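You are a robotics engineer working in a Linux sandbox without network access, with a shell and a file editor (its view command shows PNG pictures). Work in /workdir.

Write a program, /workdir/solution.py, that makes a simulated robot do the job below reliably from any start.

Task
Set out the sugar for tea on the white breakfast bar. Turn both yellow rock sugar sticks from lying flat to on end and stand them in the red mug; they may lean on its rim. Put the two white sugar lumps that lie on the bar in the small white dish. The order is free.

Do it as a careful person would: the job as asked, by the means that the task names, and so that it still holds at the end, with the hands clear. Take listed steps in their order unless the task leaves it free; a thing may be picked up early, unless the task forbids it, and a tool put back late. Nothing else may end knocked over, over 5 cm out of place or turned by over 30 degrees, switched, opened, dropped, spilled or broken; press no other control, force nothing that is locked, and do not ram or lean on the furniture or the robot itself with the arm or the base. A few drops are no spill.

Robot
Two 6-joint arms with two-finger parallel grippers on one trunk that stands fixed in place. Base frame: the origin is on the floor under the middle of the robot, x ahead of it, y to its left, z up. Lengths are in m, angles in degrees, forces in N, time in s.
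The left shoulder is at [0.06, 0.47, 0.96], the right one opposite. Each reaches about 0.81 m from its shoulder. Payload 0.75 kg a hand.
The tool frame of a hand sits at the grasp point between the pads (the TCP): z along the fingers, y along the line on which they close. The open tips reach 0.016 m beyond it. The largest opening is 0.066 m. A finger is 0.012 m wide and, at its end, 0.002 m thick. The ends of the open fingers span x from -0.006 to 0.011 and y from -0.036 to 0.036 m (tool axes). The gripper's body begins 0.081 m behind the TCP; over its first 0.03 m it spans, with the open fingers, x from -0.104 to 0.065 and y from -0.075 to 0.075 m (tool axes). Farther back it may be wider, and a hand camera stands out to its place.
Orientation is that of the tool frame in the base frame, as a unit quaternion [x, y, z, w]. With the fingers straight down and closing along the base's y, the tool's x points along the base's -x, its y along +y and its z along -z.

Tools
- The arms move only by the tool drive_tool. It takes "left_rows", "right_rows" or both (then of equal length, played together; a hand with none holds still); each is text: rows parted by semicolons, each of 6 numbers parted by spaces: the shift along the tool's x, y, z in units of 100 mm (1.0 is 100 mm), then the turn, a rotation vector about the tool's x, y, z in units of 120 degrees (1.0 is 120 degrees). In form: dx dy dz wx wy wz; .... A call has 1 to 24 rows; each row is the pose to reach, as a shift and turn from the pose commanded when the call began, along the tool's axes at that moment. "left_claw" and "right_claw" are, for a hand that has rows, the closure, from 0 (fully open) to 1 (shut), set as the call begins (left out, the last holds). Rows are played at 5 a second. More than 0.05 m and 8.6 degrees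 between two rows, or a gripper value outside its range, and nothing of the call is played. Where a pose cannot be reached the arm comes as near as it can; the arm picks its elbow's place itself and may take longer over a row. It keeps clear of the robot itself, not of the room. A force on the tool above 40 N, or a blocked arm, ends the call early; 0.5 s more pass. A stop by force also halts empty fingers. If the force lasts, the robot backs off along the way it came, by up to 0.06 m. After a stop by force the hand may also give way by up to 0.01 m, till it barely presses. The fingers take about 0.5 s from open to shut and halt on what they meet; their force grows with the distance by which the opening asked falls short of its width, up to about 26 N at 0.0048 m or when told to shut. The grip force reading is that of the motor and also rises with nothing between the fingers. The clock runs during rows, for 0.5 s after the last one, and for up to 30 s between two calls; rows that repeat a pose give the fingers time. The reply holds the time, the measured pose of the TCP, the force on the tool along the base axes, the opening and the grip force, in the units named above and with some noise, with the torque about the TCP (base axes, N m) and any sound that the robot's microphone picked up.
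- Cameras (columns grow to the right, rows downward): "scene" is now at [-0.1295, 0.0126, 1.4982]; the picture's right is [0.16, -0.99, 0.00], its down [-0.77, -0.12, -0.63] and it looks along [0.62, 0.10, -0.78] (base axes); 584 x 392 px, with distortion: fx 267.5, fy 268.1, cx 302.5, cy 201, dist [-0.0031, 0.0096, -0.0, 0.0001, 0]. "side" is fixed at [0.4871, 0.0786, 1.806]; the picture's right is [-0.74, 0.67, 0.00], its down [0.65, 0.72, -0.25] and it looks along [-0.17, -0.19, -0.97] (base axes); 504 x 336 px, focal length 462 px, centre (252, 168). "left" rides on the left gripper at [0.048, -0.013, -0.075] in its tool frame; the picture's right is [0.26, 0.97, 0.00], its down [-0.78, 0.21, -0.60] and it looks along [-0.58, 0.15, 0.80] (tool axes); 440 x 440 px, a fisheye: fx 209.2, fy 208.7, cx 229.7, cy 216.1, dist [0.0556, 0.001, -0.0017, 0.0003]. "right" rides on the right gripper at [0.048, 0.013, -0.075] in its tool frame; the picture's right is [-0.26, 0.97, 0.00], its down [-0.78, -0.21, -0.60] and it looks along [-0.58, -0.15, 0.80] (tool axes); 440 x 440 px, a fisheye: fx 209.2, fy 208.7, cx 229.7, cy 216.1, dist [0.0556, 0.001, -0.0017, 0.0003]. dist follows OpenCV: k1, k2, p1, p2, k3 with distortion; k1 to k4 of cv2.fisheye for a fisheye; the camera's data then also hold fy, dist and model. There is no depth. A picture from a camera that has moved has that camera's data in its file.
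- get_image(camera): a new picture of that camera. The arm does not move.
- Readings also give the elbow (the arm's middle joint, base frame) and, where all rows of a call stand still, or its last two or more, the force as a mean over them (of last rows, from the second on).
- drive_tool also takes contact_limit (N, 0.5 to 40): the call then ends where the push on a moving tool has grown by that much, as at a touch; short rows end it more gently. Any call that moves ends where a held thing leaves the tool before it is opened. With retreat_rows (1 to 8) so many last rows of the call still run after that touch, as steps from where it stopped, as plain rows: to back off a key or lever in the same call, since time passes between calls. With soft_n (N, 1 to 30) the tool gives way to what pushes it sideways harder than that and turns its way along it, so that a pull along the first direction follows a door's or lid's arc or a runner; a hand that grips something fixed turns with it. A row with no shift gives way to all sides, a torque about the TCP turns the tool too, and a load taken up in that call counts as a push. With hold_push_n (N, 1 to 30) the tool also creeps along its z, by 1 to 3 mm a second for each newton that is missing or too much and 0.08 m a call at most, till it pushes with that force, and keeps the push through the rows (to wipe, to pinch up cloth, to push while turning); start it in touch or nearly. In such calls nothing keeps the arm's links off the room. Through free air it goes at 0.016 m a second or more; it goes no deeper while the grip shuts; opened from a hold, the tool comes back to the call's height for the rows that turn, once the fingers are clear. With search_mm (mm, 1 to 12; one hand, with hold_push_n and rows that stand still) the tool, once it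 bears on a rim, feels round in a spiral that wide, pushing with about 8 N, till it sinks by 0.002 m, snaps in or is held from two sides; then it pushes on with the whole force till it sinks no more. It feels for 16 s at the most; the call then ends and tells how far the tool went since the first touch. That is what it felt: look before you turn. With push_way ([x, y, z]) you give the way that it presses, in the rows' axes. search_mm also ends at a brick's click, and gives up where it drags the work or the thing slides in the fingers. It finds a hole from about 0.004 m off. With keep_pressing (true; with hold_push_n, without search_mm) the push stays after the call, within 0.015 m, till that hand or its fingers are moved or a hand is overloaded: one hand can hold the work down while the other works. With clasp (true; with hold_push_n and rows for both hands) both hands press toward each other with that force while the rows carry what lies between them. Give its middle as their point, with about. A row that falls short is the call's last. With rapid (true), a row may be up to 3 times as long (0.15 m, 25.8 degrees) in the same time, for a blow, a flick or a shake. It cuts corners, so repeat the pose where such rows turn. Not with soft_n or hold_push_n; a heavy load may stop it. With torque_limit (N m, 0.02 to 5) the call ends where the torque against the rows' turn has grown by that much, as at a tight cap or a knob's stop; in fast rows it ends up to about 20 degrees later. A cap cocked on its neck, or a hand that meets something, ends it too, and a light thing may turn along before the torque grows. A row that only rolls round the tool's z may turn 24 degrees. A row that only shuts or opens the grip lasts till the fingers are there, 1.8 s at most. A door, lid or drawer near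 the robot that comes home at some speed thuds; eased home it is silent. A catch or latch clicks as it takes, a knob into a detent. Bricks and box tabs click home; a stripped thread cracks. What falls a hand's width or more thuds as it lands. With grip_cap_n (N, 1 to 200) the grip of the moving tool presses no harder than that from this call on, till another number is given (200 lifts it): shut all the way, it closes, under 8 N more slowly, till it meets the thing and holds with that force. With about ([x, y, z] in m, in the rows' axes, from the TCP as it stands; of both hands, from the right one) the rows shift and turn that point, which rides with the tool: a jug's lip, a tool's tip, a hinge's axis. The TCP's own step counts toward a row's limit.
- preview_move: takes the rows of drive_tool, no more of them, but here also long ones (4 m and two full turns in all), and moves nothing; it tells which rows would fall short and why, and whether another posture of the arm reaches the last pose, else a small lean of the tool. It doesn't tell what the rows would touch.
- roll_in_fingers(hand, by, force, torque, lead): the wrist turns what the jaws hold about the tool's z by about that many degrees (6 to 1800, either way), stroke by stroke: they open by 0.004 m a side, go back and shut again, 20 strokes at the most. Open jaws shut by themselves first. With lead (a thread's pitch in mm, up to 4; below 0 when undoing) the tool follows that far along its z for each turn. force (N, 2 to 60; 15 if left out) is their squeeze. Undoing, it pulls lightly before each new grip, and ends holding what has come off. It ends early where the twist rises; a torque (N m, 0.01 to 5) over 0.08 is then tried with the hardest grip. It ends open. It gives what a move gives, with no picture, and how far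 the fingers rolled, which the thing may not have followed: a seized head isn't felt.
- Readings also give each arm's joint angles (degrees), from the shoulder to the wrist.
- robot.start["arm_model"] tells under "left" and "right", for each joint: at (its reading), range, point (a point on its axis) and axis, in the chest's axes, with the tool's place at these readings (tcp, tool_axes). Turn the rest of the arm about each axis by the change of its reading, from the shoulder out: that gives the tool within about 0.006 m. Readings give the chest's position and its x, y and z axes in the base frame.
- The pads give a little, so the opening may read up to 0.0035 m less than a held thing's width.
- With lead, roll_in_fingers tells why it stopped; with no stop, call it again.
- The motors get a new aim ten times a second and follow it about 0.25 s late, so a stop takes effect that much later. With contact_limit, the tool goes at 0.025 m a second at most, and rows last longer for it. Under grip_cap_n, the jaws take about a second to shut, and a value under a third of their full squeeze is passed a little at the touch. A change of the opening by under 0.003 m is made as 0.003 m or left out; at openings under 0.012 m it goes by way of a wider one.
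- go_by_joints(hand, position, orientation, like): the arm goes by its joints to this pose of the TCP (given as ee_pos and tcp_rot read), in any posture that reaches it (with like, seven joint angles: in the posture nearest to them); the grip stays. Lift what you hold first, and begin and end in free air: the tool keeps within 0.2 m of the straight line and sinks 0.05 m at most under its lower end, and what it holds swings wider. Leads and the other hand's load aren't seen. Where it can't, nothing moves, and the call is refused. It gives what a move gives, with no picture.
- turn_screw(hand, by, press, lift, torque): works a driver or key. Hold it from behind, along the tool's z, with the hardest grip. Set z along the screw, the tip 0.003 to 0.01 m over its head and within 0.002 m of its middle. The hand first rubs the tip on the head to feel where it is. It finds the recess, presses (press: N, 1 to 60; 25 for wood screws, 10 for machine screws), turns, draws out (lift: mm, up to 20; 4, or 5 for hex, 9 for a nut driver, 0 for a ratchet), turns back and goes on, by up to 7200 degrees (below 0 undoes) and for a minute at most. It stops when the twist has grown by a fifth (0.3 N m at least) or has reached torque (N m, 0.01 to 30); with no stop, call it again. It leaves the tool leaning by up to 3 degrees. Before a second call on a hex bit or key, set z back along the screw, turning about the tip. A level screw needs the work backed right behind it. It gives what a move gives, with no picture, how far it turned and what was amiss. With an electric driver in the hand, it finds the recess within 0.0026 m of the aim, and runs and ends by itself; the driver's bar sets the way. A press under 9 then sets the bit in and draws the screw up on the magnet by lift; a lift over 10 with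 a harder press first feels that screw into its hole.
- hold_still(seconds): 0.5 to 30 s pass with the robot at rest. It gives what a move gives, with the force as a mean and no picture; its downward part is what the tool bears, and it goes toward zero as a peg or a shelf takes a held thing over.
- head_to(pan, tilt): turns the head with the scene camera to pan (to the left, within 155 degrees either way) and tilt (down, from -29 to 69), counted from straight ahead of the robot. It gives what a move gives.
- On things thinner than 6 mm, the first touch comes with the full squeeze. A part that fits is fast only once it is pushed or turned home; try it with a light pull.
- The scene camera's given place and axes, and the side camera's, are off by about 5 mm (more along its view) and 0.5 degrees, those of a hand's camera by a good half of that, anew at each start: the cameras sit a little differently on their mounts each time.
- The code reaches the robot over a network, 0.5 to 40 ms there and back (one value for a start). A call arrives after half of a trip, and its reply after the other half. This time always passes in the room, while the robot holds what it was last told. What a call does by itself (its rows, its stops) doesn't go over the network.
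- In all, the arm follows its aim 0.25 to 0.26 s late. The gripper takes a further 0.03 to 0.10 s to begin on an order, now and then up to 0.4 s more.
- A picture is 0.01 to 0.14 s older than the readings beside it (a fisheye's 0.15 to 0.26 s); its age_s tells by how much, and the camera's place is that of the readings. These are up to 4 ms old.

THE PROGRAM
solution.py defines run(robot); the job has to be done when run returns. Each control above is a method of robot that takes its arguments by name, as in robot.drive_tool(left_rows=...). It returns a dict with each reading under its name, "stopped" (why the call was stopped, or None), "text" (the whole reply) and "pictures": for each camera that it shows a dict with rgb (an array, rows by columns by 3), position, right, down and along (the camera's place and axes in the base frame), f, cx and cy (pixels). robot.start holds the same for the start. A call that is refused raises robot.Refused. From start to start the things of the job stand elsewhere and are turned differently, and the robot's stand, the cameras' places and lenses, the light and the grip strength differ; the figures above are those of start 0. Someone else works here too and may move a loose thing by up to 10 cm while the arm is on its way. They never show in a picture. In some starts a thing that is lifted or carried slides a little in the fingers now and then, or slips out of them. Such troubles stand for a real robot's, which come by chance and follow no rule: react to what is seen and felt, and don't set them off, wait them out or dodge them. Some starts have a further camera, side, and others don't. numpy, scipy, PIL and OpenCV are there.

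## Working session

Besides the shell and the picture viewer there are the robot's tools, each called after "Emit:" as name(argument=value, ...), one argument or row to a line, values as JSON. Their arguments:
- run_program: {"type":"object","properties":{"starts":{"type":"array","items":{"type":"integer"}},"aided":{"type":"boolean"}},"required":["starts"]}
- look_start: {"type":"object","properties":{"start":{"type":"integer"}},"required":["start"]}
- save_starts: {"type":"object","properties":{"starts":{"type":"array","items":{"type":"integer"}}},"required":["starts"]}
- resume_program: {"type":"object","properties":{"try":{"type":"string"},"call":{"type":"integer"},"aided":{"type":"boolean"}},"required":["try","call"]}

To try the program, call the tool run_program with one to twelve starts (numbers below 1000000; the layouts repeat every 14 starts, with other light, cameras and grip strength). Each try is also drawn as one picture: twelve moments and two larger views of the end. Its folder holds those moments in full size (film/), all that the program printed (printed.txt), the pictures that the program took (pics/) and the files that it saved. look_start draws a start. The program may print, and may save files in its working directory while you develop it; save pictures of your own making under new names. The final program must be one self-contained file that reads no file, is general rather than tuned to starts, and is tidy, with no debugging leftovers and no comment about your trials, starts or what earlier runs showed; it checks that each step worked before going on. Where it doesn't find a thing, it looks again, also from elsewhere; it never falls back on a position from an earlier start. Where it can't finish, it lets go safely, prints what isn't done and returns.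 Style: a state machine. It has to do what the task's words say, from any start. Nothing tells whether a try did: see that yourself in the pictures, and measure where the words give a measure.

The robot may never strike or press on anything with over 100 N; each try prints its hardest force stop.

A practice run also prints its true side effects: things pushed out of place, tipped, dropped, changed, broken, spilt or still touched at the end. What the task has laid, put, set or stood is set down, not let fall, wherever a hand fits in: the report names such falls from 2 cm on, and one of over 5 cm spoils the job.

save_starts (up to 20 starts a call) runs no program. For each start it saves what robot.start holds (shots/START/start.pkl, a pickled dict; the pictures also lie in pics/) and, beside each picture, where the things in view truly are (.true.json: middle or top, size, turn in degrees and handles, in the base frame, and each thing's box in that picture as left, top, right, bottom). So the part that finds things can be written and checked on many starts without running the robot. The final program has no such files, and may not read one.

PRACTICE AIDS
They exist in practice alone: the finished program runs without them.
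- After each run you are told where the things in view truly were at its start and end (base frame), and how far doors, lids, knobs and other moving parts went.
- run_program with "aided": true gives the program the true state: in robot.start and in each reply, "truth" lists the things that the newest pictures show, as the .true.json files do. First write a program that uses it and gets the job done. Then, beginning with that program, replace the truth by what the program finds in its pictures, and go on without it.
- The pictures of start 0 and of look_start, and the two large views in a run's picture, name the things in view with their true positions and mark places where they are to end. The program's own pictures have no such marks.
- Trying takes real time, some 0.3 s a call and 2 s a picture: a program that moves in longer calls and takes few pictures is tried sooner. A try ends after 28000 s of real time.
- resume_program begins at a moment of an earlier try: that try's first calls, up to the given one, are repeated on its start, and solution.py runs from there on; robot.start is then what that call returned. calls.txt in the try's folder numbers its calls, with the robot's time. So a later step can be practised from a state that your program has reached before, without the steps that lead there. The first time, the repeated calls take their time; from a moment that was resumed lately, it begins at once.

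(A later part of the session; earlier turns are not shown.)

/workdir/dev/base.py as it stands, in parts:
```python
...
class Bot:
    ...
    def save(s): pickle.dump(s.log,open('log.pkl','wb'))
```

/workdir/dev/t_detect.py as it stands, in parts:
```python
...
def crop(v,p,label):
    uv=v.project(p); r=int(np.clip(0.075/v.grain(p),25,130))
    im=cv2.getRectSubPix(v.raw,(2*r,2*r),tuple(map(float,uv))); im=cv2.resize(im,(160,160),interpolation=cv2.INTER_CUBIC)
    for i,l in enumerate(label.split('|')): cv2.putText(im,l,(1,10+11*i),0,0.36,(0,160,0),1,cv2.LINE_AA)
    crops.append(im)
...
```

Emit:
run_program(
  starts=[700000,700001,700002,700003,700004,700005,700006,700007,700008,700009,700010,700011],
)

```text
start 700000: the program ran to its end; ended at 234 s after 144 calls; force stops 0; side effects: none; picture: runs/028_start700000/film.png
truly, at the start (base frame, m): rock sugar stick middle [0.384, -0.16, 0.903], turned -90.0 degrees; mug top [0.488, -0.239, 0.901], turned -29.0 degrees; rock sugar stick middle [0.436, -0.116, 0.903], turned 89.0 degrees; sugar lump middle [0.405, -0.078, 0.902], turned 27.0 degrees; ground walnut dish middle [0.491, 0.091, 0.911], turned 144.0 degrees; sugar lump middle [0.395, 0.023, 0.902], turned 10.0 degrees; mug middle [0.504, -0.248, 0.938], turned -29.0 degrees
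truly, at the end (base frame, m): rock sugar stick middle [0.47, -0.236, 0.97], turned 149.0 degrees; mug top [0.488, -0.239, 0.901], turned -29.0 degrees; rock sugar stick middle [0.499, -0.247, 0.97], turned 169.0 degrees; sugar lump middle [0.48, 0.102, 0.906], turned 48.0 degrees; ground walnut dish middle [0.491, 0.091, 0.911], turned 144.0 degrees; sugar lump middle [0.503, 0.081, 0.906], turned 50.0 degrees; mug middle [0.504, -0.248, 0.938], turned -29.0 degrees
Done: both sticks stand in the mug and both lumps lie in the dish.

start 700001: the program ran to its end; ended at 341 s after 197 calls; force stops 0; side effects: none; picture: runs/028_start700001/film.png
truly, at the start (base frame, m): rock sugar stick middle [0.497, -0.132, 0.903], turned -88.0 degrees; mug top [0.675, -0.133, 0.901], turned -105.0 degrees; rock sugar stick middle [0.504, -0.022, 0.903], turned 94.0 degrees; sugar lump middle [0.453, 0.141, 0.902], turned 79.0 degrees; ground walnut dish middle [0.697, 0.087, 0.911], turned -6.0 degrees; sugar lump middle [0.475, 0.06, 0.902], turned 172.0 degrees; mug middle [0.67, -0.151, 0.938], turned -105.0 degrees
truly, at the end (base frame, m): rock sugar stick middle [0.689, -0.133, 0.97], turned 103.0 degrees; mug top [0.675, -0.133, 0.901], turned -105.0 degrees; rock sugar stick middle [0.662, -0.136, 0.97], turned 116.0 degrees; sugar lump middle [0.713, 0.075, 0.906], turned 55.0 degrees; ground walnut dish middle [0.697, 0.087, 0.911], turned -6.0 degrees; sugar lump middle [0.695, 0.087, 0.906], turned 149.0 degrees
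grasp: stopped in row 5 (right hand): the held thing left the tool; the commanded pose is now the measured one
Done: both sticks stand in the mug and both lumps lie in the dish.

start 700002: the program ran to its end; ended at 284 s after 167 calls; force stops 0; side effects: none; picture: runs/028_start700002/film.png
truly, at the start (base frame, m): rock sugar stick middle [0.484, -0.156, 0.903], turned 171.0 degrees; mug top [0.622, -0.146, 0.901], turned -101.0 degrees; rock sugar stick middle [0.38, -0.104, 0.903], turned -106.0 degrees; sugar lump middle [0.528, -0.14, 0.902], turned -124.0 degrees; ground walnut dish middle [0.583, 0.048, 0.911], turned -134.0 degrees; sugar lump middle [0.39, 0.115, 0.902], turned 122.0 degrees; mug middle [0.619, -0.164, 0.938], turned -101.0 degrees
truly, at the end (base frame, m): rock sugar stick middle [0.625, -0.133, 0.97], turned 66.0 degrees; mug top [0.622, -0.148, 0.901], turned -103.0 degrees; rock sugar stick middle [0.622, -0.166, 0.97], turned 134.0 degrees; sugar lump middle [0.594, 0.061, 0.906], turned -120.0 degrees; ground walnut dish middle [0.583, 0.048, 0.911], turned -134.0 degrees; sugar lump middle [0.597, 0.037, 0.906], turned 149.0 degrees
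Done: both sticks stand in the mug and both lumps lie in the dish.

start 700003: the program ran to its end; ended at 252 s after 160 calls; force stops 0; side effects: none; picture: runs/028_start700003/film.png
truly, at the start (base frame, m): rock sugar stick middle [0.483, -0.229, 0.903], turned 159.0 degrees; mug top [0.594, -0.219, 0.901], turned 78.0 degrees; rock sugar stick middle [0.39, -0.193, 0.903], turned 8.0 degrees; sugar lump middle [0.439, 0.073, 0.902], turned -174.0 degrees; ground walnut dish middle [0.573, 0.048, 0.911], turned 101.0 degrees; sugar lump middle [0.46, 0.005, 0.902], turned -82.0 degrees; mug middle [0.598, -0.201, 0.938], turned 78.0 degrees
truly, at the end (base frame, m): rock sugar stick middle [0.592, -0.235, 0.97], turned -176.0 degrees; mug top [0.594, -0.219, 0.901], turned 78.0 degrees; rock sugar stick middle [0.597, -0.205, 0.97], turned 83.0 degrees; sugar lump middle [0.57, 0.049, 0.906], turned -134.0 degrees; ground walnut dish middle [0.573, 0.048, 0.911], turned 101.0 degrees; sugar lump middle [0.584, 0.037, 0.906], turned -43.0 degrees
Done: both sticks stand in the mug and both lumps lie in the dish.

start 700004: the program ran to its end; ended at 227 s after 146 calls; force stops 0; side effects: none; picture: runs/028_start700004/film.png
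truly, at the start (base frame, m): rock sugar stick middle [0.423, -0.271, 0.903], turned 74.0 degrees; mug top [0.595, -0.331, 0.901], turned -72.0 degrees; rock sugar stick middle [0.317, -0.144, 0.903], turned 178.0 degrees; sugar lump middle [0.271, -0.109, 0.902], turned 41.0 degrees; ground walnut dish middle [0.526, -0.133, 0.911], turned 67.0 degrees; sugar lump middle [0.304, -0.02, 0.902], turned -9.0 degrees; mug middle [0.601, -0.349, 0.938], turned -72.0 degrees
truly, at the end (base frame, m): rock sugar stick middle [0.61, -0.345, 0.97], turned 153.0 degrees; mug top [0.595, -0.331, 0.901], turned -73.0 degrees; rock sugar stick middle [0.585, -0.321, 0.97], turned 74.0 degrees; sugar lump middle [0.54, -0.123, 0.906], turned 36.0 degrees; ground walnut dish middle [0.526, -0.133, 0.911], turned 67.0 degrees; sugar lump middle [0.518, -0.139, 0.906], turned -52.0 degrees; mug middle [0.601, -0.349, 0.938], turned -73.0 degrees
Done: both sticks stand in the mug and both lumps lie in the dish.

start 700005: the program ran to its end; ended at 233 s after 148 calls; force stops 0; side effects: none; picture: runs/028_start700005/film.png
truly, at the start (base frame, m): rock sugar stick middle [0.406, -0.197, 0.903], turned -106.0 degrees; mug top [0.47, -0.305, 0.901], turned -40.0 degrees; rock sugar stick middle [0.284, -0.224, 0.903], turned 3.0 degrees; sugar lump middle [0.367, -0.027, 0.902], turned 175.0 degrees; ground walnut dish middle [0.575, -0.084, 0.911], turned 15.0 degrees; sugar lump middle [0.355, -0.098, 0.902], turned -44.0 degrees; mug middle [0.484, -0.317, 0.938], turned -40.0 degrees
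truly, at the end (base frame, m): rock sugar stick middle [0.47, -0.322, 0.97], turned 81.0 degrees; mug top [0.47, -0.305, 0.901], turned -40.0 degrees; rock sugar stick middle [0.474, -0.292, 0.97], turned 96.0 degrees; sugar lump middle [0.573, -0.084, 0.906], turned 136.0 degrees; ground walnut dish middle [0.575, -0.084, 0.911], turned 15.0 degrees; sugar lump middle [0.588, -0.074, 0.906], turned -54.0 degrees; mug middle [0.484, -0.317, 0.938], turned -40.0 degrees
Done: both sticks stand in the mug and both lumps lie in the dish.

start 700006: the program ran to its end; ended at 233 s after 148 calls; force stops 0; side effects: none; picture: runs/028_start700006/film.png
truly, at the start (base frame, m): rock sugar stick middle [0.354, -0.272, 0.903], turned 65.0 degrees; mug top [0.523, -0.334, 0.901], turned 141.0 degrees; rock sugar stick middle [0.472, -0.102, 0.903], turned 64.0 degrees; sugar lump middle [0.378, -0.175, 0.902], turned 141.0 degrees; ground walnut dish middle [0.47, -0.004, 0.911], turned -90.0 degrees; sugar lump middle [0.387, -0.008, 0.902], turned -1.0 degrees; mug middle [0.508, -0.322, 0.938], turned 141.0 degrees
truly, at the end (base frame, m): rock sugar stick middle [0.539, -0.343, 0.97], turned 156.0 degrees; mug top [0.523, -0.334, 0.901], turned 141.0 degrees; rock sugar stick middle [0.51, -0.34, 0.97], turned 157.0 degrees; sugar lump middle [0.468, -0.005, 0.906], turned 139.0 degrees; ground walnut dish middle [0.47, -0.004, 0.911], turned -90.0 degrees; sugar lump middle [0.48, 0.009, 0.906], turned 49.0 degrees; mug middle [0.508, -0.322, 0.938], turned 141.0 degrees
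Done: both sticks stand in the mug and both lumps lie in the dish.

start 700007: the program ran to its end; ended at 290 s after 175 calls; force stops 0; side effects: none; picture: runs/028_start700007/film.png
truly, at the start (base frame, m): rock sugar stick middle [0.449, -0.174, 0.903], turned -96.0 degrees; mug top [0.51, -0.26, 0.901], turned -94.0 degrees; rock sugar stick middle [0.543, -0.107, 0.903], turned 105.0 degrees; sugar lump middle [0.415, 0.11, 0.902], turned -163.0 degrees; ground walnut dish middle [0.529, 0.016, 0.911], turned 62.0 degrees; sugar lump middle [0.465, 0.114, 0.902], turned -115.0 degrees; mug middle [0.509, -0.279, 0.938], turned -94.0 degrees
truly, at the end (base frame, m): rock sugar stick middle [0.518, -0.247, 0.97], turned 83.0 degrees; mug top [0.51, -0.261, 0.901], turned -95.0 degrees; rock sugar stick middle [0.508, -0.278, 0.97], turned 166.0 degrees; sugar lump middle [0.544, 0.004, 0.906], turned -134.0 degrees; ground walnut dish middle [0.529, 0.016, 0.911], turned 62.0 degrees; sugar lump middle [0.528, 0.02, 0.906], turned -134.0 degrees; mug middle [0.509, -0.279, 0.938], turned -95.0 degrees
Done: both sticks stand in the mug and both lumps lie in the dish.

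start 700008: the program ran to its end; ended at 247 s after 159 calls; force stops 0; side effects: none; picture: runs/028_start700008/film.png
truly, at the start (base frame, m): rock sugar stick middle [0.416, -0.25, 0.903], turned 107.0 degrees; mug top [0.481, -0.346, 0.901], turned -153.0 degrees; rock sugar stick middle [0.389, -0.176, 0.903], turned -90.0 degrees; sugar lump middle [0.272, -0.072, 0.902], turned -61.0 degrees; ground walnut dish middle [0.499, -0.025, 0.911], turned -110.0 degrees; sugar lump middle [0.356, -0.138, 0.902], turned 39.0 degrees; mug middle [0.464, -0.355, 0.938], turned -153.0 degrees
truly, at the end (base frame, m): rock sugar stick middle [0.464, -0.342, 0.97], turned 136.0 degrees; mug top [0.481, -0.346, 0.901], turned -153.0 degrees; rock sugar stick middle [0.499, -0.348, 0.97], turned 135.0 degrees; sugar lump middle [0.494, -0.031, 0.906], turned -44.0 degrees; ground walnut dish middle [0.499, -0.025, 0.911], turned -110.0 degrees; sugar lump middle [0.51, -0.014, 0.906], turned 46.0 degrees; mug middle [0.464, -0.355, 0.938], turned -153.0 degrees
Done: both sticks stand in the mug and both lumps lie in the dish.

start 700009: the program ran to its end; ended at 253 s after 162 calls; force stops 0; side effects: none; picture: runs/028_start700009/film.png
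truly, at the start (base frame, m): rock sugar stick middle [0.512, -0.275, 0.903], turned -95.0 degrees; mug top [0.709, -0.117, 0.901], turned 59.0 degrees; rock sugar stick middle [0.458, -0.18, 0.903], turned 85.0 degrees; sugar lump middle [0.38, 0.028, 0.902], turned 39.0 degrees; ground walnut dish middle [0.55, 0.101, 0.911], turned -110.0 degrees; sugar lump middle [0.463, 0.185, 0.902], turned -142.0 degrees; mug middle [0.719, -0.101, 0.938], turned 59.0 degrees
truly, at the end (base frame, m): rock sugar stick middle [0.724, -0.118, 0.97], turned 116.0 degrees; mug top [0.709, -0.117, 0.901], turned 59.0 degrees; rock sugar stick middle [0.694, -0.111, 0.97], turned 103.0 degrees; sugar lump middle [0.563, 0.091, 0.906], turned 51.0 degrees; ground walnut dish middle [0.55, 0.101, 0.911], turned -110.0 degrees; sugar lump middle [0.541, 0.106, 0.906], turned -128.0 degrees
Done: both sticks stand in the mug and both lumps lie in the dish.

start 700010: the program ran to its end; ended at 326 s after 190 calls; force stops 0; side effects: none; picture: runs/028_start700010/film.png
truly, at the start (base frame, m): rock sugar stick middle [0.439, -0.16, 0.903], turned -90.0 degrees; mug top [0.517, -0.256, 0.901], turned 145.0 degrees; rock sugar stick middle [0.455, -0.107, 0.903], turned 69.0 degrees; sugar lump middle [0.511, -0.048, 0.902], turned 72.0 degrees; ground walnut dish middle [0.615, -0.063, 0.911], turned 89.0 degrees; sugar lump middle [0.477, 0.134, 0.902], turned 8.0 degrees; mug middle [0.502, -0.245, 0.938], turned 145.0 degrees
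truly, at the end (base frame, m): rock sugar stick middle [0.533, -0.258, 0.97], turned 146.0 degrees; mug top [0.517, -0.256, 0.901], turned 145.0 degrees; rock sugar stick middle [0.502, -0.265, 0.97], turned 65.0 degrees; sugar lump middle [0.627, -0.056, 0.906], turned 41.0 degrees; ground walnut dish middle [0.615, -0.063, 0.911], turned 89.0 degrees; sugar lump middle [0.607, -0.069, 0.906], turned 120.0 degrees; mug middle [0.502, -0.245, 0.938], turned 145.0 degrees
Done: both sticks stand in the mug and both lumps lie in the dish.

start 700011: the program ran to its end; ended at 235 s after 148 calls; force stops 0; side effects: none; picture: runs/028_start700011/film.png
truly, at the start (base frame, m): rock sugar stick middle [0.396, -0.281, 0.903], turned 168.0 degrees; mug top [0.563, -0.344, 0.901], turned -2.0 degrees; rock sugar stick middle [0.424, -0.139, 0.903], turned -117.0 degrees; sugar lump middle [0.459, -0.016, 0.902], turned 130.0 degrees; ground walnut dish middle [0.415, 0.104, 0.911], turned 117.0 degrees; sugar lump middle [0.388, -0.013, 0.902], turned -109.0 degrees; mug middle [0.582, -0.345, 0.938], turned -2.0 degrees
truly, at the end (base frame, m): rock sugar stick middle [0.58, -0.348, 0.97], turned 132.0 degrees; mug top [0.564, -0.344, 0.901], turned -2.0 degrees; rock sugar stick middle [0.55, -0.341, 0.97], turned 87.0 degrees; sugar lump middle [0.424, 0.094, 0.906], turned 134.0 degrees; ground walnut dish middle [0.415, 0.104, 0.911], turned 117.0 degrees; sugar lump middle [0.405, 0.112, 0.906], turned -138.0 degrees; mug middle [0.582, -0.344, 0.938], turned -2.0 degrees
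Done: both sticks stand in the mug and both lumps lie in the dish.
```

```bash
cd /workdir && cp solution.py old/final_028.py && ls runs/028_start700000 runs/028_start700000/film | head -30 && python3 - <<'EOF'
from PIL import Image, ImageDraw
import glob
ds=sorted(glob.glob('runs/028_*')); W=Image.new('RGB',(4*440,3*330))
for i,d in enumerate(ds):
    fs=sorted(glob.glob(d+'/pics/*scene*.png')); im=Image.open(fs[-1]).convert('RGB')
    im=im.crop((172,90,412,270)).resize((440,330),Image.BICUBIC); ImageDraw.Draw(im).text((4,4),d[9:],fill=(0,255,0)); W.paste(im,(i%4*440,i//4*330))
W.save('/tmp/m.png')
EOF
```

```text
runs/028_start700000:
calls.txt
film
film.png
pics
printed.txt
solution.py

runs/028_start700000/film:
00_0s.png
01_16s.png
02_38s.png
03_57s.png
04_79s.png
05_93s.png
06_111s.png
07_135s.png
08_155s.png
09_186s.png
10_209s.png
11_234s.png
```

View /tmp/m.png

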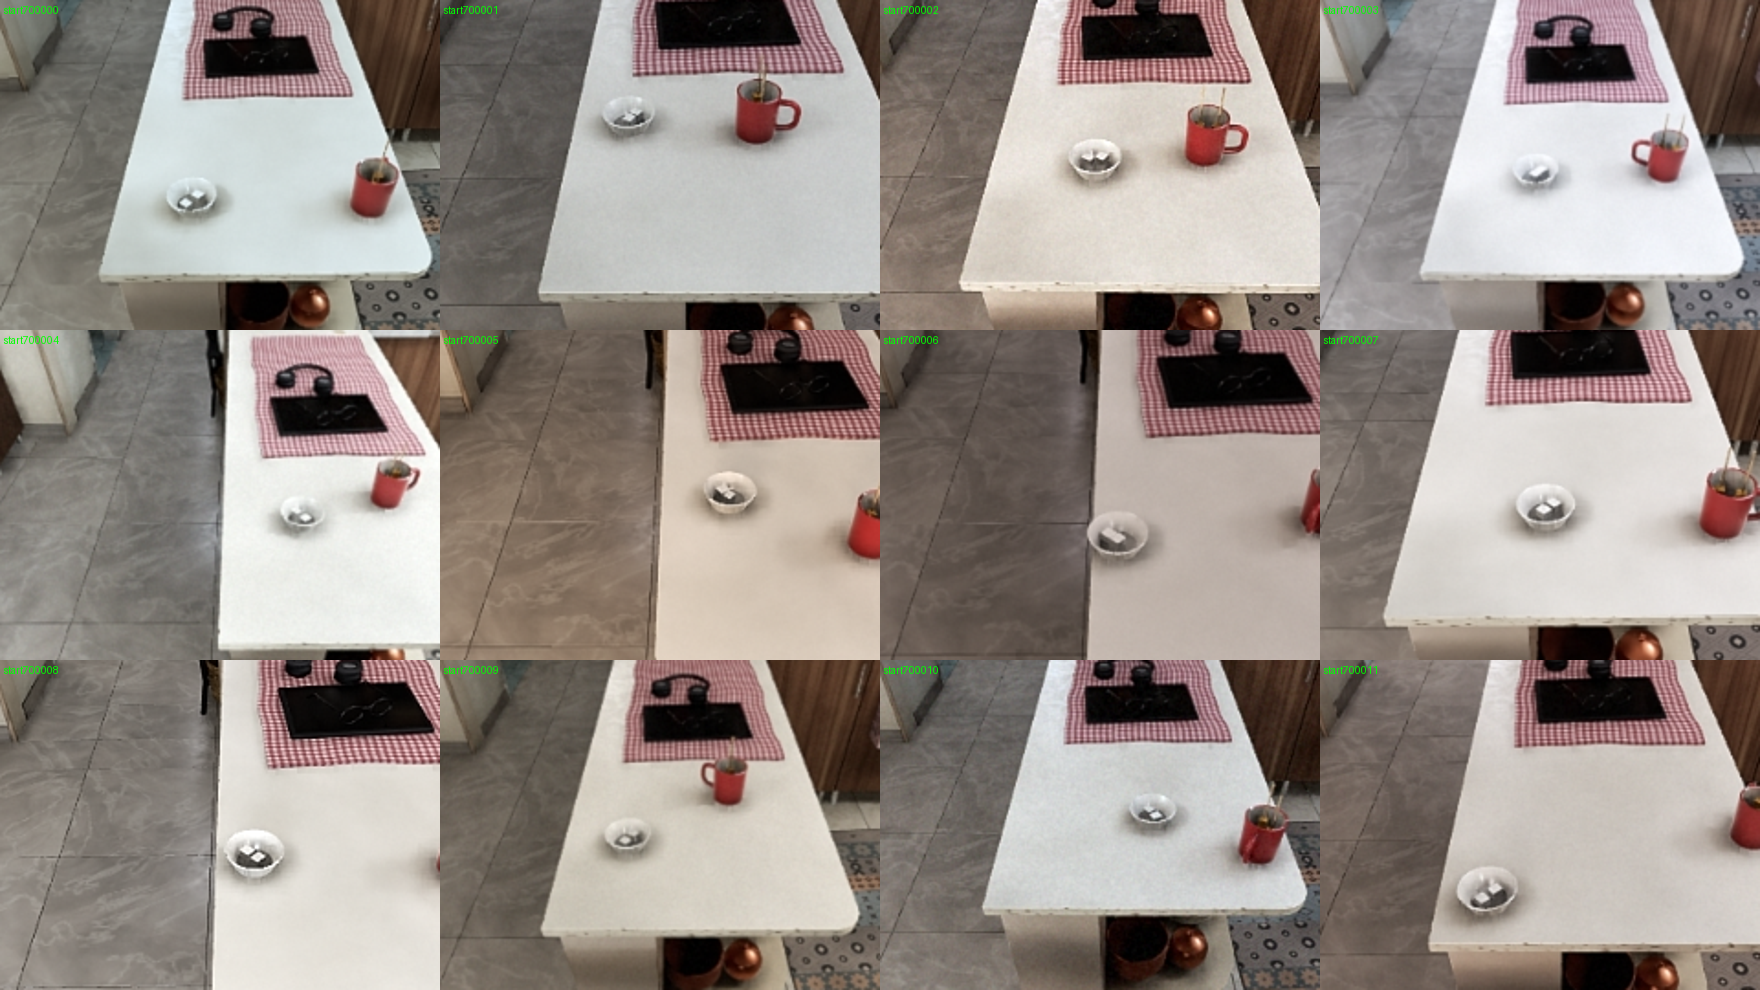

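View /workdir/runs/028_start700001/film.png

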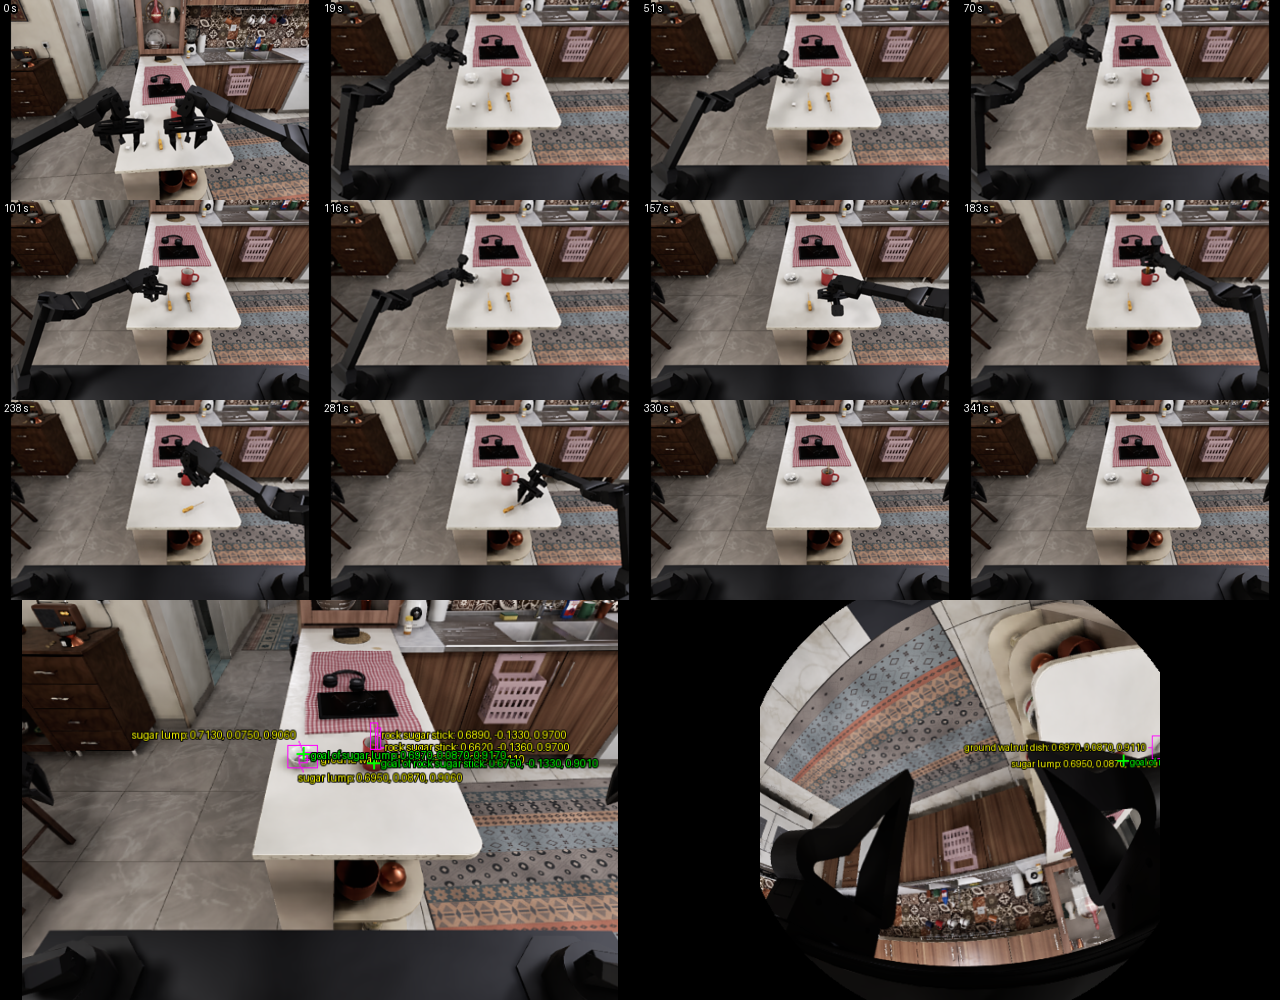

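Emit:
run_program(
  starts=[700012,700013,812346,823471,834512,845623,856734,867845,878956,889067,891178,902289],
)

```text
start 700012: the program ran to its end; ended at 270 s after 161 calls; force stops 0; side effects: none; picture: runs/029_start700012/film.png
truly, at the start (base frame, m): rock sugar stick middle [0.444, -0.046, 0.903], turned -95.0 degrees; mug top [0.638, -0.012, 0.901], turned -60.0 degrees; rock sugar stick middle [0.41, 0.068, 0.903], turned -54.0 degrees; sugar lump middle [0.5, 0.15, 0.902], turned -64.0 degrees; ground walnut dish middle [0.587, 0.127, 0.911], turned -93.0 degrees; sugar lump middle [0.382, 0.175, 0.902], turned -106.0 degrees; mug middle [0.647, -0.028, 0.938], turned -60.0 degrees
truly, at the end (base frame, m): rock sugar stick middle [0.628, -0.002, 0.97], turned 113.0 degrees; mug top [0.638, -0.012, 0.901], turned -60.0 degrees; rock sugar stick middle [0.652, -0.013, 0.97], turned 111.0 degrees; sugar lump middle [0.584, 0.127, 0.906], turned -44.0 degrees; ground walnut dish middle [0.587, 0.127, 0.911], turned -93.0 degrees; sugar lump middle [0.603, 0.117, 0.906], turned -119.0 degrees
Done: both sticks stand in the mug and both lumps lie in the dish.

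start 700013: the program ran to its end; ended at 238 s after 148 calls; force stops 0; side effects: none; picture: runs/029_start700013/film.png
truly, at the start (base frame, m): rock sugar stick middle [0.416, -0.23, 0.903], turned -158.0 degrees; mug top [0.538, -0.287, 0.901], turned 5.0 degrees; rock sugar stick middle [0.438, -0.11, 0.903], turned 84.0 degrees; sugar lump middle [0.392, 0.104, 0.902], turned -128.0 degrees; ground walnut dish middle [0.486, 0.098, 0.911], turned -57.0 degrees; sugar lump middle [0.45, -0.007, 0.902], turned -59.0 degrees; mug middle [0.557, -0.285, 0.938], turned 5.0 degrees
truly, at the end (base frame, m): rock sugar stick middle [0.554, -0.295, 0.97], turned 79.0 degrees; mug top [0.538, -0.287, 0.901], turned 4.0 degrees; rock sugar stick middle [0.52, -0.275, 0.97], turned 58.0 degrees; sugar lump middle [0.499, 0.087, 0.906], turned -131.0 degrees; ground walnut dish middle [0.486, 0.098, 0.911], turned -57.0 degrees; sugar lump middle [0.475, 0.108, 0.906], turned -41.0 degrees; mug middle [0.556, -0.285, 0.938], turned 4.0 degrees
Done: both sticks stand in the mug and both lumps lie in the dish.

start 812346: the program ran to its end; ended at 318 s after 189 calls; force stops 0; side effects: none; picture: runs/029_start812346/film.png
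truly, at the start (base frame, m): rock sugar stick middle [0.439, -0.16, 0.903], turned -90.0 degrees; mug top [0.517, -0.256, 0.901], turned 145.0 degrees; rock sugar stick middle [0.455, -0.107, 0.903], turned 69.0 degrees; sugar lump middle [0.511, -0.048, 0.902], turned 72.0 degrees; ground walnut dish middle [0.615, -0.063, 0.911], turned 89.0 degrees; sugar lump middle [0.477, 0.134, 0.902], turned 8.0 degrees; mug middle [0.502, -0.245, 0.938], turned 145.0 degrees
truly, at the end (base frame, m): rock sugar stick middle [0.535, -0.255, 0.97], turned 145.0 degrees; mug top [0.517, -0.256, 0.901], turned 145.0 degrees; rock sugar stick middle [0.505, -0.258, 0.97], turned 73.0 degrees; sugar lump middle [0.628, -0.053, 0.906], turned 35.0 degrees; ground walnut dish middle [0.615, -0.063, 0.911], turned 89.0 degrees; sugar lump middle [0.61, -0.066, 0.906], turned 36.0 degrees; mug middle [0.502, -0.245, 0.938], turned 145.0 degrees
Done: both sticks stand in the mug and both lumps lie in the dish.

start 823471: the program ran to its end; ended at 236 s after 146 calls; force stops 0; side effects: none; picture: runs/029_start823471/film.png
truly, at the start (base frame, m): rock sugar stick middle [0.406, -0.197, 0.903], turned -106.0 degrees; mug top [0.47, -0.305, 0.901], turned -40.0 degrees; rock sugar stick middle [0.284, -0.224, 0.903], turned 3.0 degrees; sugar lump middle [0.367, -0.027, 0.902], turned 175.0 degrees; ground walnut dish middle [0.575, -0.084, 0.911], turned 15.0 degrees; sugar lump middle [0.355, -0.098, 0.902], turned -44.0 degrees; mug middle [0.484, -0.317, 0.938], turned -40.0 degrees
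truly, at the end (base frame, m): rock sugar stick middle [0.46, -0.295, 0.97], turned 95.0 degrees; mug top [0.47, -0.305, 0.901], turned -40.0 degrees; rock sugar stick middle [0.486, -0.309, 0.97], turned 140.0 degrees; sugar lump middle [0.589, -0.073, 0.906], turned 127.0 degrees; ground walnut dish middle [0.575, -0.084, 0.911], turned 15.0 degrees; sugar lump middle [0.572, -0.085, 0.906], turned -61.0 degrees; mug middle [0.484, -0.317, 0.938], turned -40.0 degrees
Done: both sticks stand in the mug and both lumps lie in the dish.

start 834512: the program ran to its end; ended at 272 s after 163 calls; force stops 0; side effects: none; picture: runs/029_start834512/film.png
truly, at the start (base frame, m): rock sugar stick middle [0.384, -0.16, 0.903], turned -90.0 degrees; mug top [0.488, -0.239, 0.901], turned -29.0 degrees; rock sugar stick middle [0.436, -0.116, 0.903], turned 89.0 degrees; sugar lump middle [0.405, -0.078, 0.902], turned 27.0 degrees; ground walnut dish middle [0.491, 0.091, 0.911], turned 144.0 degrees; sugar lump middle [0.395, 0.023, 0.902], turned 10.0 degrees; mug middle [0.504, -0.248, 0.938], turned -29.0 degrees
truly, at the end (base frame, m): rock sugar stick middle [0.507, -0.241, 0.97], turned 87.0 degrees; mug top [0.488, -0.239, 0.901], turned -30.0 degrees; rock sugar stick middle [0.468, -0.234, 0.97], turned 69.0 degrees; sugar lump middle [0.479, 0.102, 0.906], turned 48.0 degrees; ground walnut dish middle [0.491, 0.091, 0.911], turned 144.0 degrees; sugar lump middle [0.502, 0.082, 0.906], turned 48.0 degrees; mug middle [0.504, -0.249, 0.938], turned -30.0 degrees
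grasp: stopped in row 5 (right hand): the held thing left the tool; the commanded pose is now the measured one
Done: both sticks stand in the mug and both lumps lie in the dish.

start 845623: the program ran to its end; ended at 242 s after 148 calls; force stops 0; side effects: none; picture: runs/029_start845623/film.png
truly, at the start (base frame, m): rock sugar stick middle [0.512, -0.275, 0.903], turned -95.0 degrees; mug top [0.709, -0.117, 0.901], turned 59.0 degrees; rock sugar stick middle [0.458, -0.18, 0.903], turned 85.0 degrees; sugar lump middle [0.38, 0.028, 0.902], turned 40.0 degrees; ground walnut dish middle [0.55, 0.101, 0.911], turned -110.0 degrees; sugar lump middle [0.463, 0.185, 0.902], turned -142.0 degrees
truly, at the end (base frame, m): rock sugar stick middle [0.725, -0.114, 0.97], turned 134.0 degrees; mug top [0.709, -0.117, 0.901], turned 59.0 degrees; rock sugar stick middle [0.695, -0.118, 0.97], turned 149.0 degrees; sugar lump middle [0.565, 0.09, 0.906], turned 53.0 degrees; ground walnut dish middle [0.55, 0.101, 0.911], turned -110.0 degrees; sugar lump middle [0.548, 0.102, 0.906], turned -127.0 degrees
Done: both sticks stand in the mug and both lumps lie in the dish.

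start 856734: the program ran to its end; ended at 234 s after 150 calls; force stops 0; side effects: none; picture: runs/029_start856734/film.png
truly, at the start (base frame, m): rock sugar stick middle [0.423, -0.271, 0.903], turned 74.0 degrees; mug top [0.595, -0.331, 0.901], turned -72.0 degrees; rock sugar stick middle [0.317, -0.144, 0.903], turned 178.0 degrees; sugar lump middle [0.271, -0.109, 0.902], turned 41.0 degrees; ground walnut dish middle [0.526, -0.133, 0.911], turned 67.0 degrees; sugar lump middle [0.304, -0.02, 0.902], turned -9.0 degrees; mug middle [0.601, -0.349, 0.938], turned -72.0 degrees
truly, at the end (base frame, m): rock sugar stick middle [0.611, -0.342, 0.97], turned 153.0 degrees; mug top [0.595, -0.331, 0.901], turned -73.0 degrees; rock sugar stick middle [0.579, -0.332, 0.97], turned 124.0 degrees; sugar lump middle [0.539, -0.123, 0.906], turned 32.0 degrees; ground walnut dish middle [0.526, -0.133, 0.911], turned 67.0 degrees; sugar lump middle [0.514, -0.134, 0.906], turned -86.0 degrees; mug middle [0.601, -0.349, 0.938], turned -73.0 degrees
Done: both sticks stand in the mug and both lumps lie in the dish.

start 867845: the program ran to its end; ended at 238 s after 148 calls; force stops 0; side effects: none; picture: runs/029_start867845/film.png
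truly, at the start (base frame, m): rock sugar stick middle [0.416, -0.23, 0.903], turned -158.0 degrees; mug top [0.538, -0.287, 0.901], turned 5.0 degrees; rock sugar stick middle [0.438, -0.11, 0.903], turned 84.0 degrees; sugar lump middle [0.392, 0.104, 0.902], turned -128.0 degrees; ground walnut dish middle [0.486, 0.098, 0.911], turned -57.0 degrees; sugar lump middle [0.45, -0.007, 0.902], turned -59.0 degrees; mug middle [0.557, -0.285, 0.938], turned 5.0 degrees
truly, at the end (base frame, m): rock sugar stick middle [0.544, -0.273, 0.97], turned 95.0 degrees; mug top [0.538, -0.287, 0.901], turned 5.0 degrees; rock sugar stick middle [0.535, -0.304, 0.97], turned 161.0 degrees; sugar lump middle [0.498, 0.087, 0.906], turned -131.0 degrees; ground walnut dish middle [0.486, 0.098, 0.911], turned -57.0 degrees; sugar lump middle [0.476, 0.105, 0.906], turned -41.0 degrees; mug middle [0.557, -0.285, 0.938], turned 5.0 degrees
Done: both sticks stand in the mug and both lumps lie in the dish.

start 878956: the program ran to its end; ended at 235 s after 143 calls; force stops 0; side effects: none; picture: runs/029_start878956/film.png
truly, at the start (base frame, m): rock sugar stick middle [0.416, -0.25, 0.903], turned 107.0 degrees; mug top [0.481, -0.346, 0.901], turned -153.0 degrees; rock sugar stick middle [0.389, -0.176, 0.903], turned -90.0 degrees; sugar lump middle [0.272, -0.072, 0.902], turned -61.0 degrees; ground walnut dish middle [0.499, -0.025, 0.911], turned -110.0 degrees; sugar lump middle [0.356, -0.138, 0.902], turned 39.0 degrees; mug middle [0.464, -0.354, 0.938], turned -153.0 degrees
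truly, at the end (base frame, m): rock sugar stick middle [0.499, -0.349, 0.97], turned 137.0 degrees; mug top [0.481, -0.346, 0.901], turned -153.0 degrees; rock sugar stick middle [0.467, -0.344, 0.97], turned 76.0 degrees; sugar lump middle [0.492, -0.031, 0.906], turned -44.0 degrees; ground walnut dish middle [0.499, -0.025, 0.911], turned -110.0 degrees; sugar lump middle [0.51, -0.012, 0.906], turned 45.0 degrees; mug middle [0.465, -0.354, 0.938], turned -153.0 degrees
Done: both sticks stand in the mug and both lumps lie in the dish.

start 889067: the program ran to its end; ended at 240 s after 148 calls; force stops 0; side effects: none; picture: runs/029_start889067/film.png
truly, at the start (base frame, m): rock sugar stick middle [0.396, -0.281, 0.903], turned 168.0 degrees; mug top [0.563, -0.344, 0.901], turned -2.0 degrees; rock sugar stick middle [0.424, -0.139, 0.903], turned -117.0 degrees; sugar lump middle [0.459, -0.016, 0.902], turned 130.0 degrees; ground walnut dish middle [0.415, 0.104, 0.911], turned 117.0 degrees; sugar lump middle [0.388, -0.013, 0.902], turned -109.0 degrees; mug middle [0.582, -0.345, 0.938], turned -2.0 degrees
truly, at the end (base frame, m): rock sugar stick middle [0.579, -0.346, 0.97], turned 75.0 degrees; mug top [0.563, -0.344, 0.901], turned -2.0 degrees; rock sugar stick middle [0.546, -0.349, 0.97], turned 134.0 degrees; sugar lump middle [0.403, 0.115, 0.906], turned 134.0 degrees; ground walnut dish middle [0.415, 0.104, 0.911], turned 117.0 degrees; sugar lump middle [0.423, 0.095, 0.906], turned -136.0 degrees; mug middle [0.582, -0.345, 0.938], turned -2.0 degrees
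Done: both sticks stand in the mug and both lumps lie in the dish.

start 891178: the program ran to its end; ended at 292 s after 181 calls; force stops 0; side effects: none; picture: runs/029_start891178/film.png
truly, at the start (base frame, m): rock sugar stick middle [0.416, -0.25, 0.903], turned 107.0 degrees; mug top [0.481, -0.346, 0.901], turned -153.0 degrees; rock sugar stick middle [0.389, -0.176, 0.903], turned -90.0 degrees; sugar lump middle [0.272, -0.072, 0.902], turned -61.0 degrees; ground walnut dish middle [0.499, -0.025, 0.911], turned -110.0 degrees; sugar lump middle [0.356, -0.138, 0.902], turned 39.0 degrees; mug middle [0.464, -0.355, 0.938], turned -153.0 degrees
truly, at the end (base frame, m): rock sugar stick middle [0.498, -0.35, 0.97], turned 139.0 degrees; mug top [0.481, -0.346, 0.901], turned -153.0 degrees; rock sugar stick middle [0.467, -0.345, 0.97], turned 145.0 degrees; sugar lump middle [0.493, -0.033, 0.906], turned -44.0 degrees; ground walnut dish middle [0.499, -0.025, 0.911], turned -110.0 degrees; sugar lump middle [0.509, -0.014, 0.906], turned 41.0 degrees; mug middle [0.464, -0.355, 0.938], turned -153.0 degrees
grasp: stopped in row 6 (right hand): the held thing left the tool; the commanded pose is now the measured one
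carry: stopped in row 10 (right hand): the held thing left the tool; the commanded pose is now the measured one
Done: both sticks stand in the mug and both lumps lie in the dish.

start 902289: the program ran to its end; ended at 281 s after 172 calls; force stops 0; side effects: none; picture: runs/029_start902289/film.png
truly, at the start (base frame, m): rock sugar stick middle [0.483, -0.229, 0.903], turned 159.0 degrees; mug top [0.594, -0.219, 0.901], turned 78.0 degrees; rock sugar stick middle [0.39, -0.193, 0.903], turned 8.0 degrees; sugar lump middle [0.439, 0.073, 0.902], turned -174.0 degrees; ground walnut dish middle [0.573, 0.048, 0.911], turned 101.0 degrees; sugar lump middle [0.46, 0.005, 0.902], turned -82.0 degrees; mug middle [0.598, -0.201, 0.938], turned 78.0 degrees
truly, at the end (base frame, m): rock sugar stick middle [0.604, -0.237, 0.97], turned 135.0 degrees; mug top [0.594, -0.219, 0.901], turned 78.0 degrees; rock sugar stick middle [0.572, -0.215, 0.966], turned 87.0 degrees; sugar lump middle [0.571, 0.05, 0.906], turned -131.0 degrees; ground walnut dish middle [0.573, 0.048, 0.911], turned 101.0 degrees; sugar lump middle [0.584, 0.038, 0.906], turned -43.0 degrees
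Done: both sticks stand in the mug and both lumps lie in the dish.
```

```bash
cd /workdir && ls runs/029_start902289/pics/*.png | tail -8; cat runs/029_start891178/calls.txt | awk '{printf "%s:%s:%s ", $1,$2,substr($4,1,6)}' | fold -w 220; ls runs/029_start891178/pics/*.png | xargs -n1 basename | tr '\n' ' '
```

```text
runs/029_start902289/pics/174_scene.png
runs/029_start902289/pics/176_right.png
runs/029_start902289/pics/177_scene.png
runs/029_start902289/pics/187_right.png
runs/029_start902289/pics/191_right.png
runs/029_start902289/pics/195_scene.png
runs/029_start902289/pics/197_left.png
runs/029_start902289/pics/199_scene.png
1:2.3:drive_ 2:4.4:drive_ 3:5.5:head_t 4:5.6:get_im 5:5.8:get_im 6:11.9:drive_ 7:12.0:get_im 8:13.6:drive_ 9:16.4:drive_ 10:16.4:get_im 11:18.6:drive_ 12:18.6:get_im 13:20.5:drive_ 14:22.2:drive_ 15:24.0:drive_ 16:25.5:d
rive_ 17:28.0:drive_ 18:29.8:drive_ 19:29.8:get_im 20:29.8:get_im 21:34.2:drive_ 22:34.2:get_im 23:34.2:get_im 24:37.2:drive_ 25:37.2:get_im 26:37.3:get_im 27:39.5:drive_ 28:41.2:drive_ 29:43.0:drive_ 30:45.1:drive_ 31:4
7.0:drive_ 32:48.6:drive_ 33:50.4:drive_ 34:50.4:get_im 35:52.0:drive_ 36:56.8:drive_ 37:56.8:get_im 38:62.8:drive_ 39:62.8:get_im 40:65.3:drive_ 41:65.3:get_im 42:67.0:drive_ 43:68.7:drive_ 44:70.2:drive_ 45:71.8:drive_
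 46:74.1:drive_ 47:75.8:drive_ 48:75.8:get_im 49:75.9:get_im 50:80.5:drive_ 51:80.5:get_im 52:80.6:get_im 53:82.7:drive_ 54:85.8:drive_ 55:85.8:get_im 56:85.9:get_im 57:87.9:drive_ 58:89.6:drive_ 59:91.4:drive_ 60:92.3:d
rive_ 61:93.8:drive_ 62:95.8:drive_ 63:97.5:drive_ 64:99.5:drive_ 65:99.5:get_im 66:101.0:drive_ 67:105.8:drive_ 68:105.8:get_im 69:110.0:drive_ 70:110.0:get_im 71:112.8:drive_ 72:112.8:get_im 73:114.6:drive_ 74:116.1:dr
ive_ 75:117.8:drive_ 76:119.6:drive_ 77:121.3:drive_ 78:123.0:drive_ 79:123.0:get_im 80:123.1:get_im 81:125.4:drive_ 82:130.6:drive_ 83:130.6:get_im 84:130.7:get_im 85:134.8:drive_ 86:134.8:get_im 87:134.9:get_im 88:137.
2:drive_ 89:138.9:drive_ 90:140.9:drive_ 91:142.6:drive_ 92:144.3:drive_ 93:146.0:drive_ 94:147.8:drive_ 95:149.6:drive_ 96:150.5:drive_ 97:151.4:drive_ 98:152.4:drive_ 99:152.4:get_im 100:154.6:drive_ 101:156.3:drive_ 1
02:159.7:drive_ 103:159.7:get_im 104:163.1:drive_ 105:163.1:get_im 106:169.2:drive_ 107:171.3:drive_ 108:171.3:get_im 109:173.8:drive_ 110:173.8:get_im 111:175.4:drive_ 112:177.1:drive_ 113:178.6:drive_ 114:180.1:drive_ 
115:181.9:drive_ 116:183.9:drive_ 117:184.6:go_by_ 118:185.9:drive_ 119:190.9:drive_ 120:190.9:get_im 121:197.0:drive_ 122:198.0:drive_ 123:198.0:get_im 124:200.5:drive_ 125:200.5:get_im 126:202.1:drive_ 127:203.7:drive_
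 128:205.2:drive_ 129:206.9:drive_ 130:208.6:drive_ 131:210.3:drive_ 132:210.4:get_im 133:210.4:get_im 134:213.8:drive_ 135:214.5:go_by_ 136:215.7:drive_ 137:219.6:drive_ 138:219.6:get_im 139:225.7:drive_ 140:226.4:drive
_ 141:226.4:get_im 142:229.1:drive_ 143:229.1:get_im 144:230.6:drive_ 145:232.1:drive_ 146:233.7:drive_ 147:235.2:drive_ 148:236.9:drive_ 149:238.6:drive_ 150:238.7:get_im 151:238.7:get_im 152:244.5:drive_ 153:248.8:driv
e_ 154:248.9:get_im 155:248.9:get_im 156:252.9:drive_ 157:252.9:get_im 158:252.9:get_im 159:255.2:drive_ 160:257.0:drive_ 161:258.7:drive_ 162:260.4:drive_ 163:262.1:drive_ 164:263.9:drive_ 165:265.6:drive_ 166:267.3:dri
ve_ 167:268.2:drive_ 168:269.2:drive_ 169:270.1:drive_ 170:270.1:get_im 171:271.9:drive_ 172:273.6:drive_ 173:277.2:drive_ 174:277.2:get_im 175:280.4:drive_ 176:280.5:get_im 177:285.6:drive_ 178:285.6:get_im 179:287.2:dr
ive_ 180:292.0:drive_ 181:292.0:get_im 000_left.png 000_right.png 000_scene.png 000_side.png 005_scene.png 006_scene.png 009_right.png 012_right.png 015_right.png 024_right.png 025_scene.png 027_right.png 028_scene.png 030_right.png 031_scene.png 041_right.png 045_scene.png 048_right.png 050_right.png 059_right.png 060_scene.png 062_right.png 063_scene.png 067_right.png 068_scene.png 079_right.png 083_scene.png 085_right.png 088_right.png 096_right.png 097_scene.png 101_right.png 102_scene.png 104_right.png 105_scene.png 119_right.png 124_right.png 126_scene.png 129_right.png 132_right.png 143_scene.png 146_right.png 148_right.png 156_right.png 157_scene.png 162_scene.png 165_right.png 167_right.png 175_right.png 176_scene.png 179_right.png 180_scene.png 182_right.png 183_scene.png 196_right.png 200_right.png 202_scene.png 204_right.png 207_scene.png 
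```

View /workdir/runs/029_start891178/film.png

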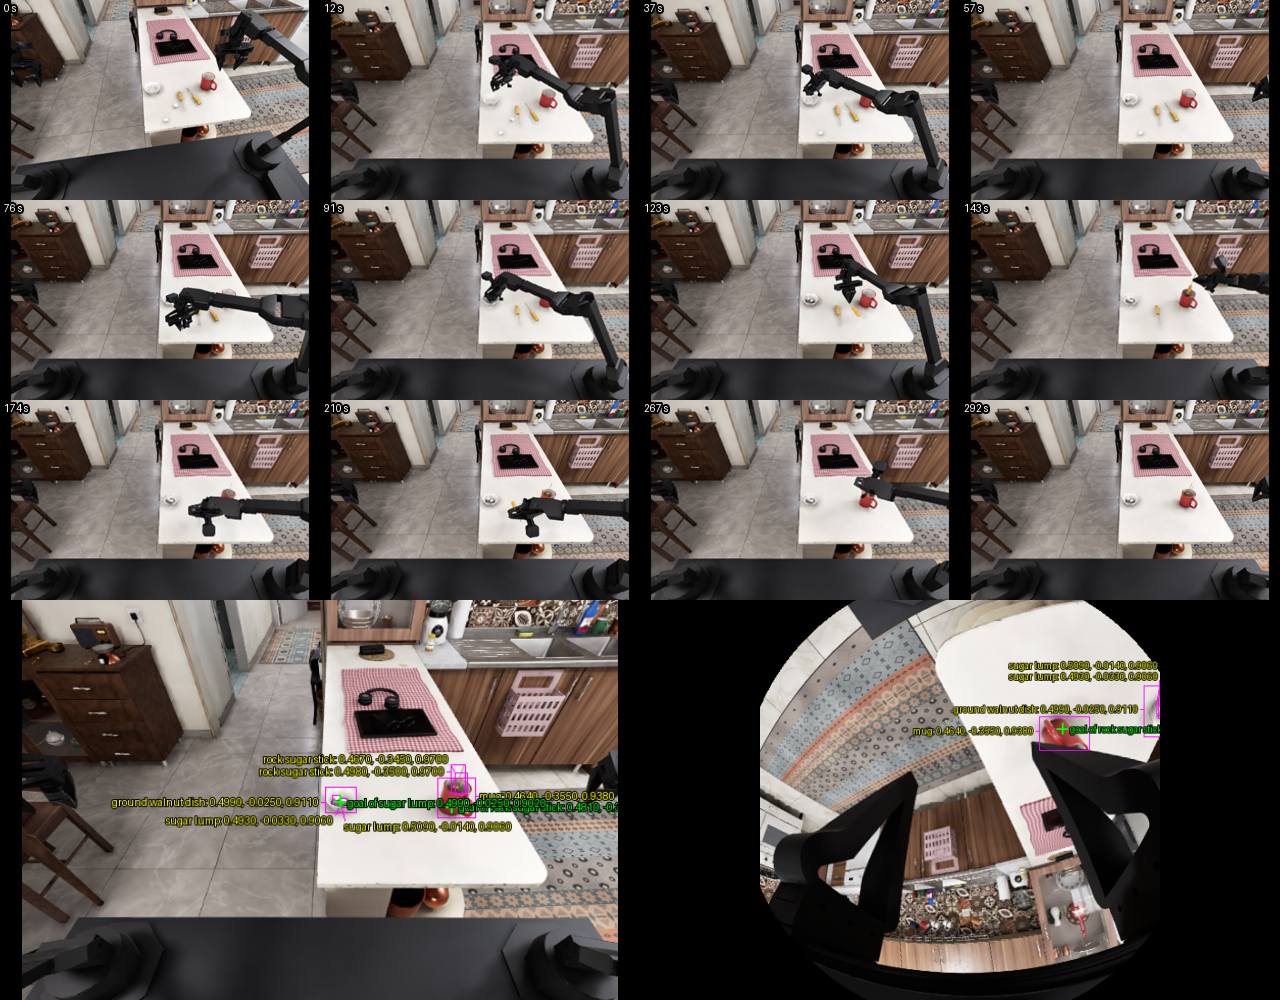

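```bash
cd /workdir && python3 - <<'EOF'
from PIL import Image
a=Image.open('runs/029_start902289/pics/191_right.png').convert('RGB').resize((660,660),Image.BICUBIC)
b=Image.open('runs/029_start902289/pics/199_scene.png').convert('RGB').crop((260,80,425,245)).resize((660,660),Image.BICUBIC)
W=Image.new('RGB',(1320,660)); W.paste(a,(0,0)); W.paste(b,(660,0)); W.save('/tmp/m.png')
EOF
```

```text
(no output)
```

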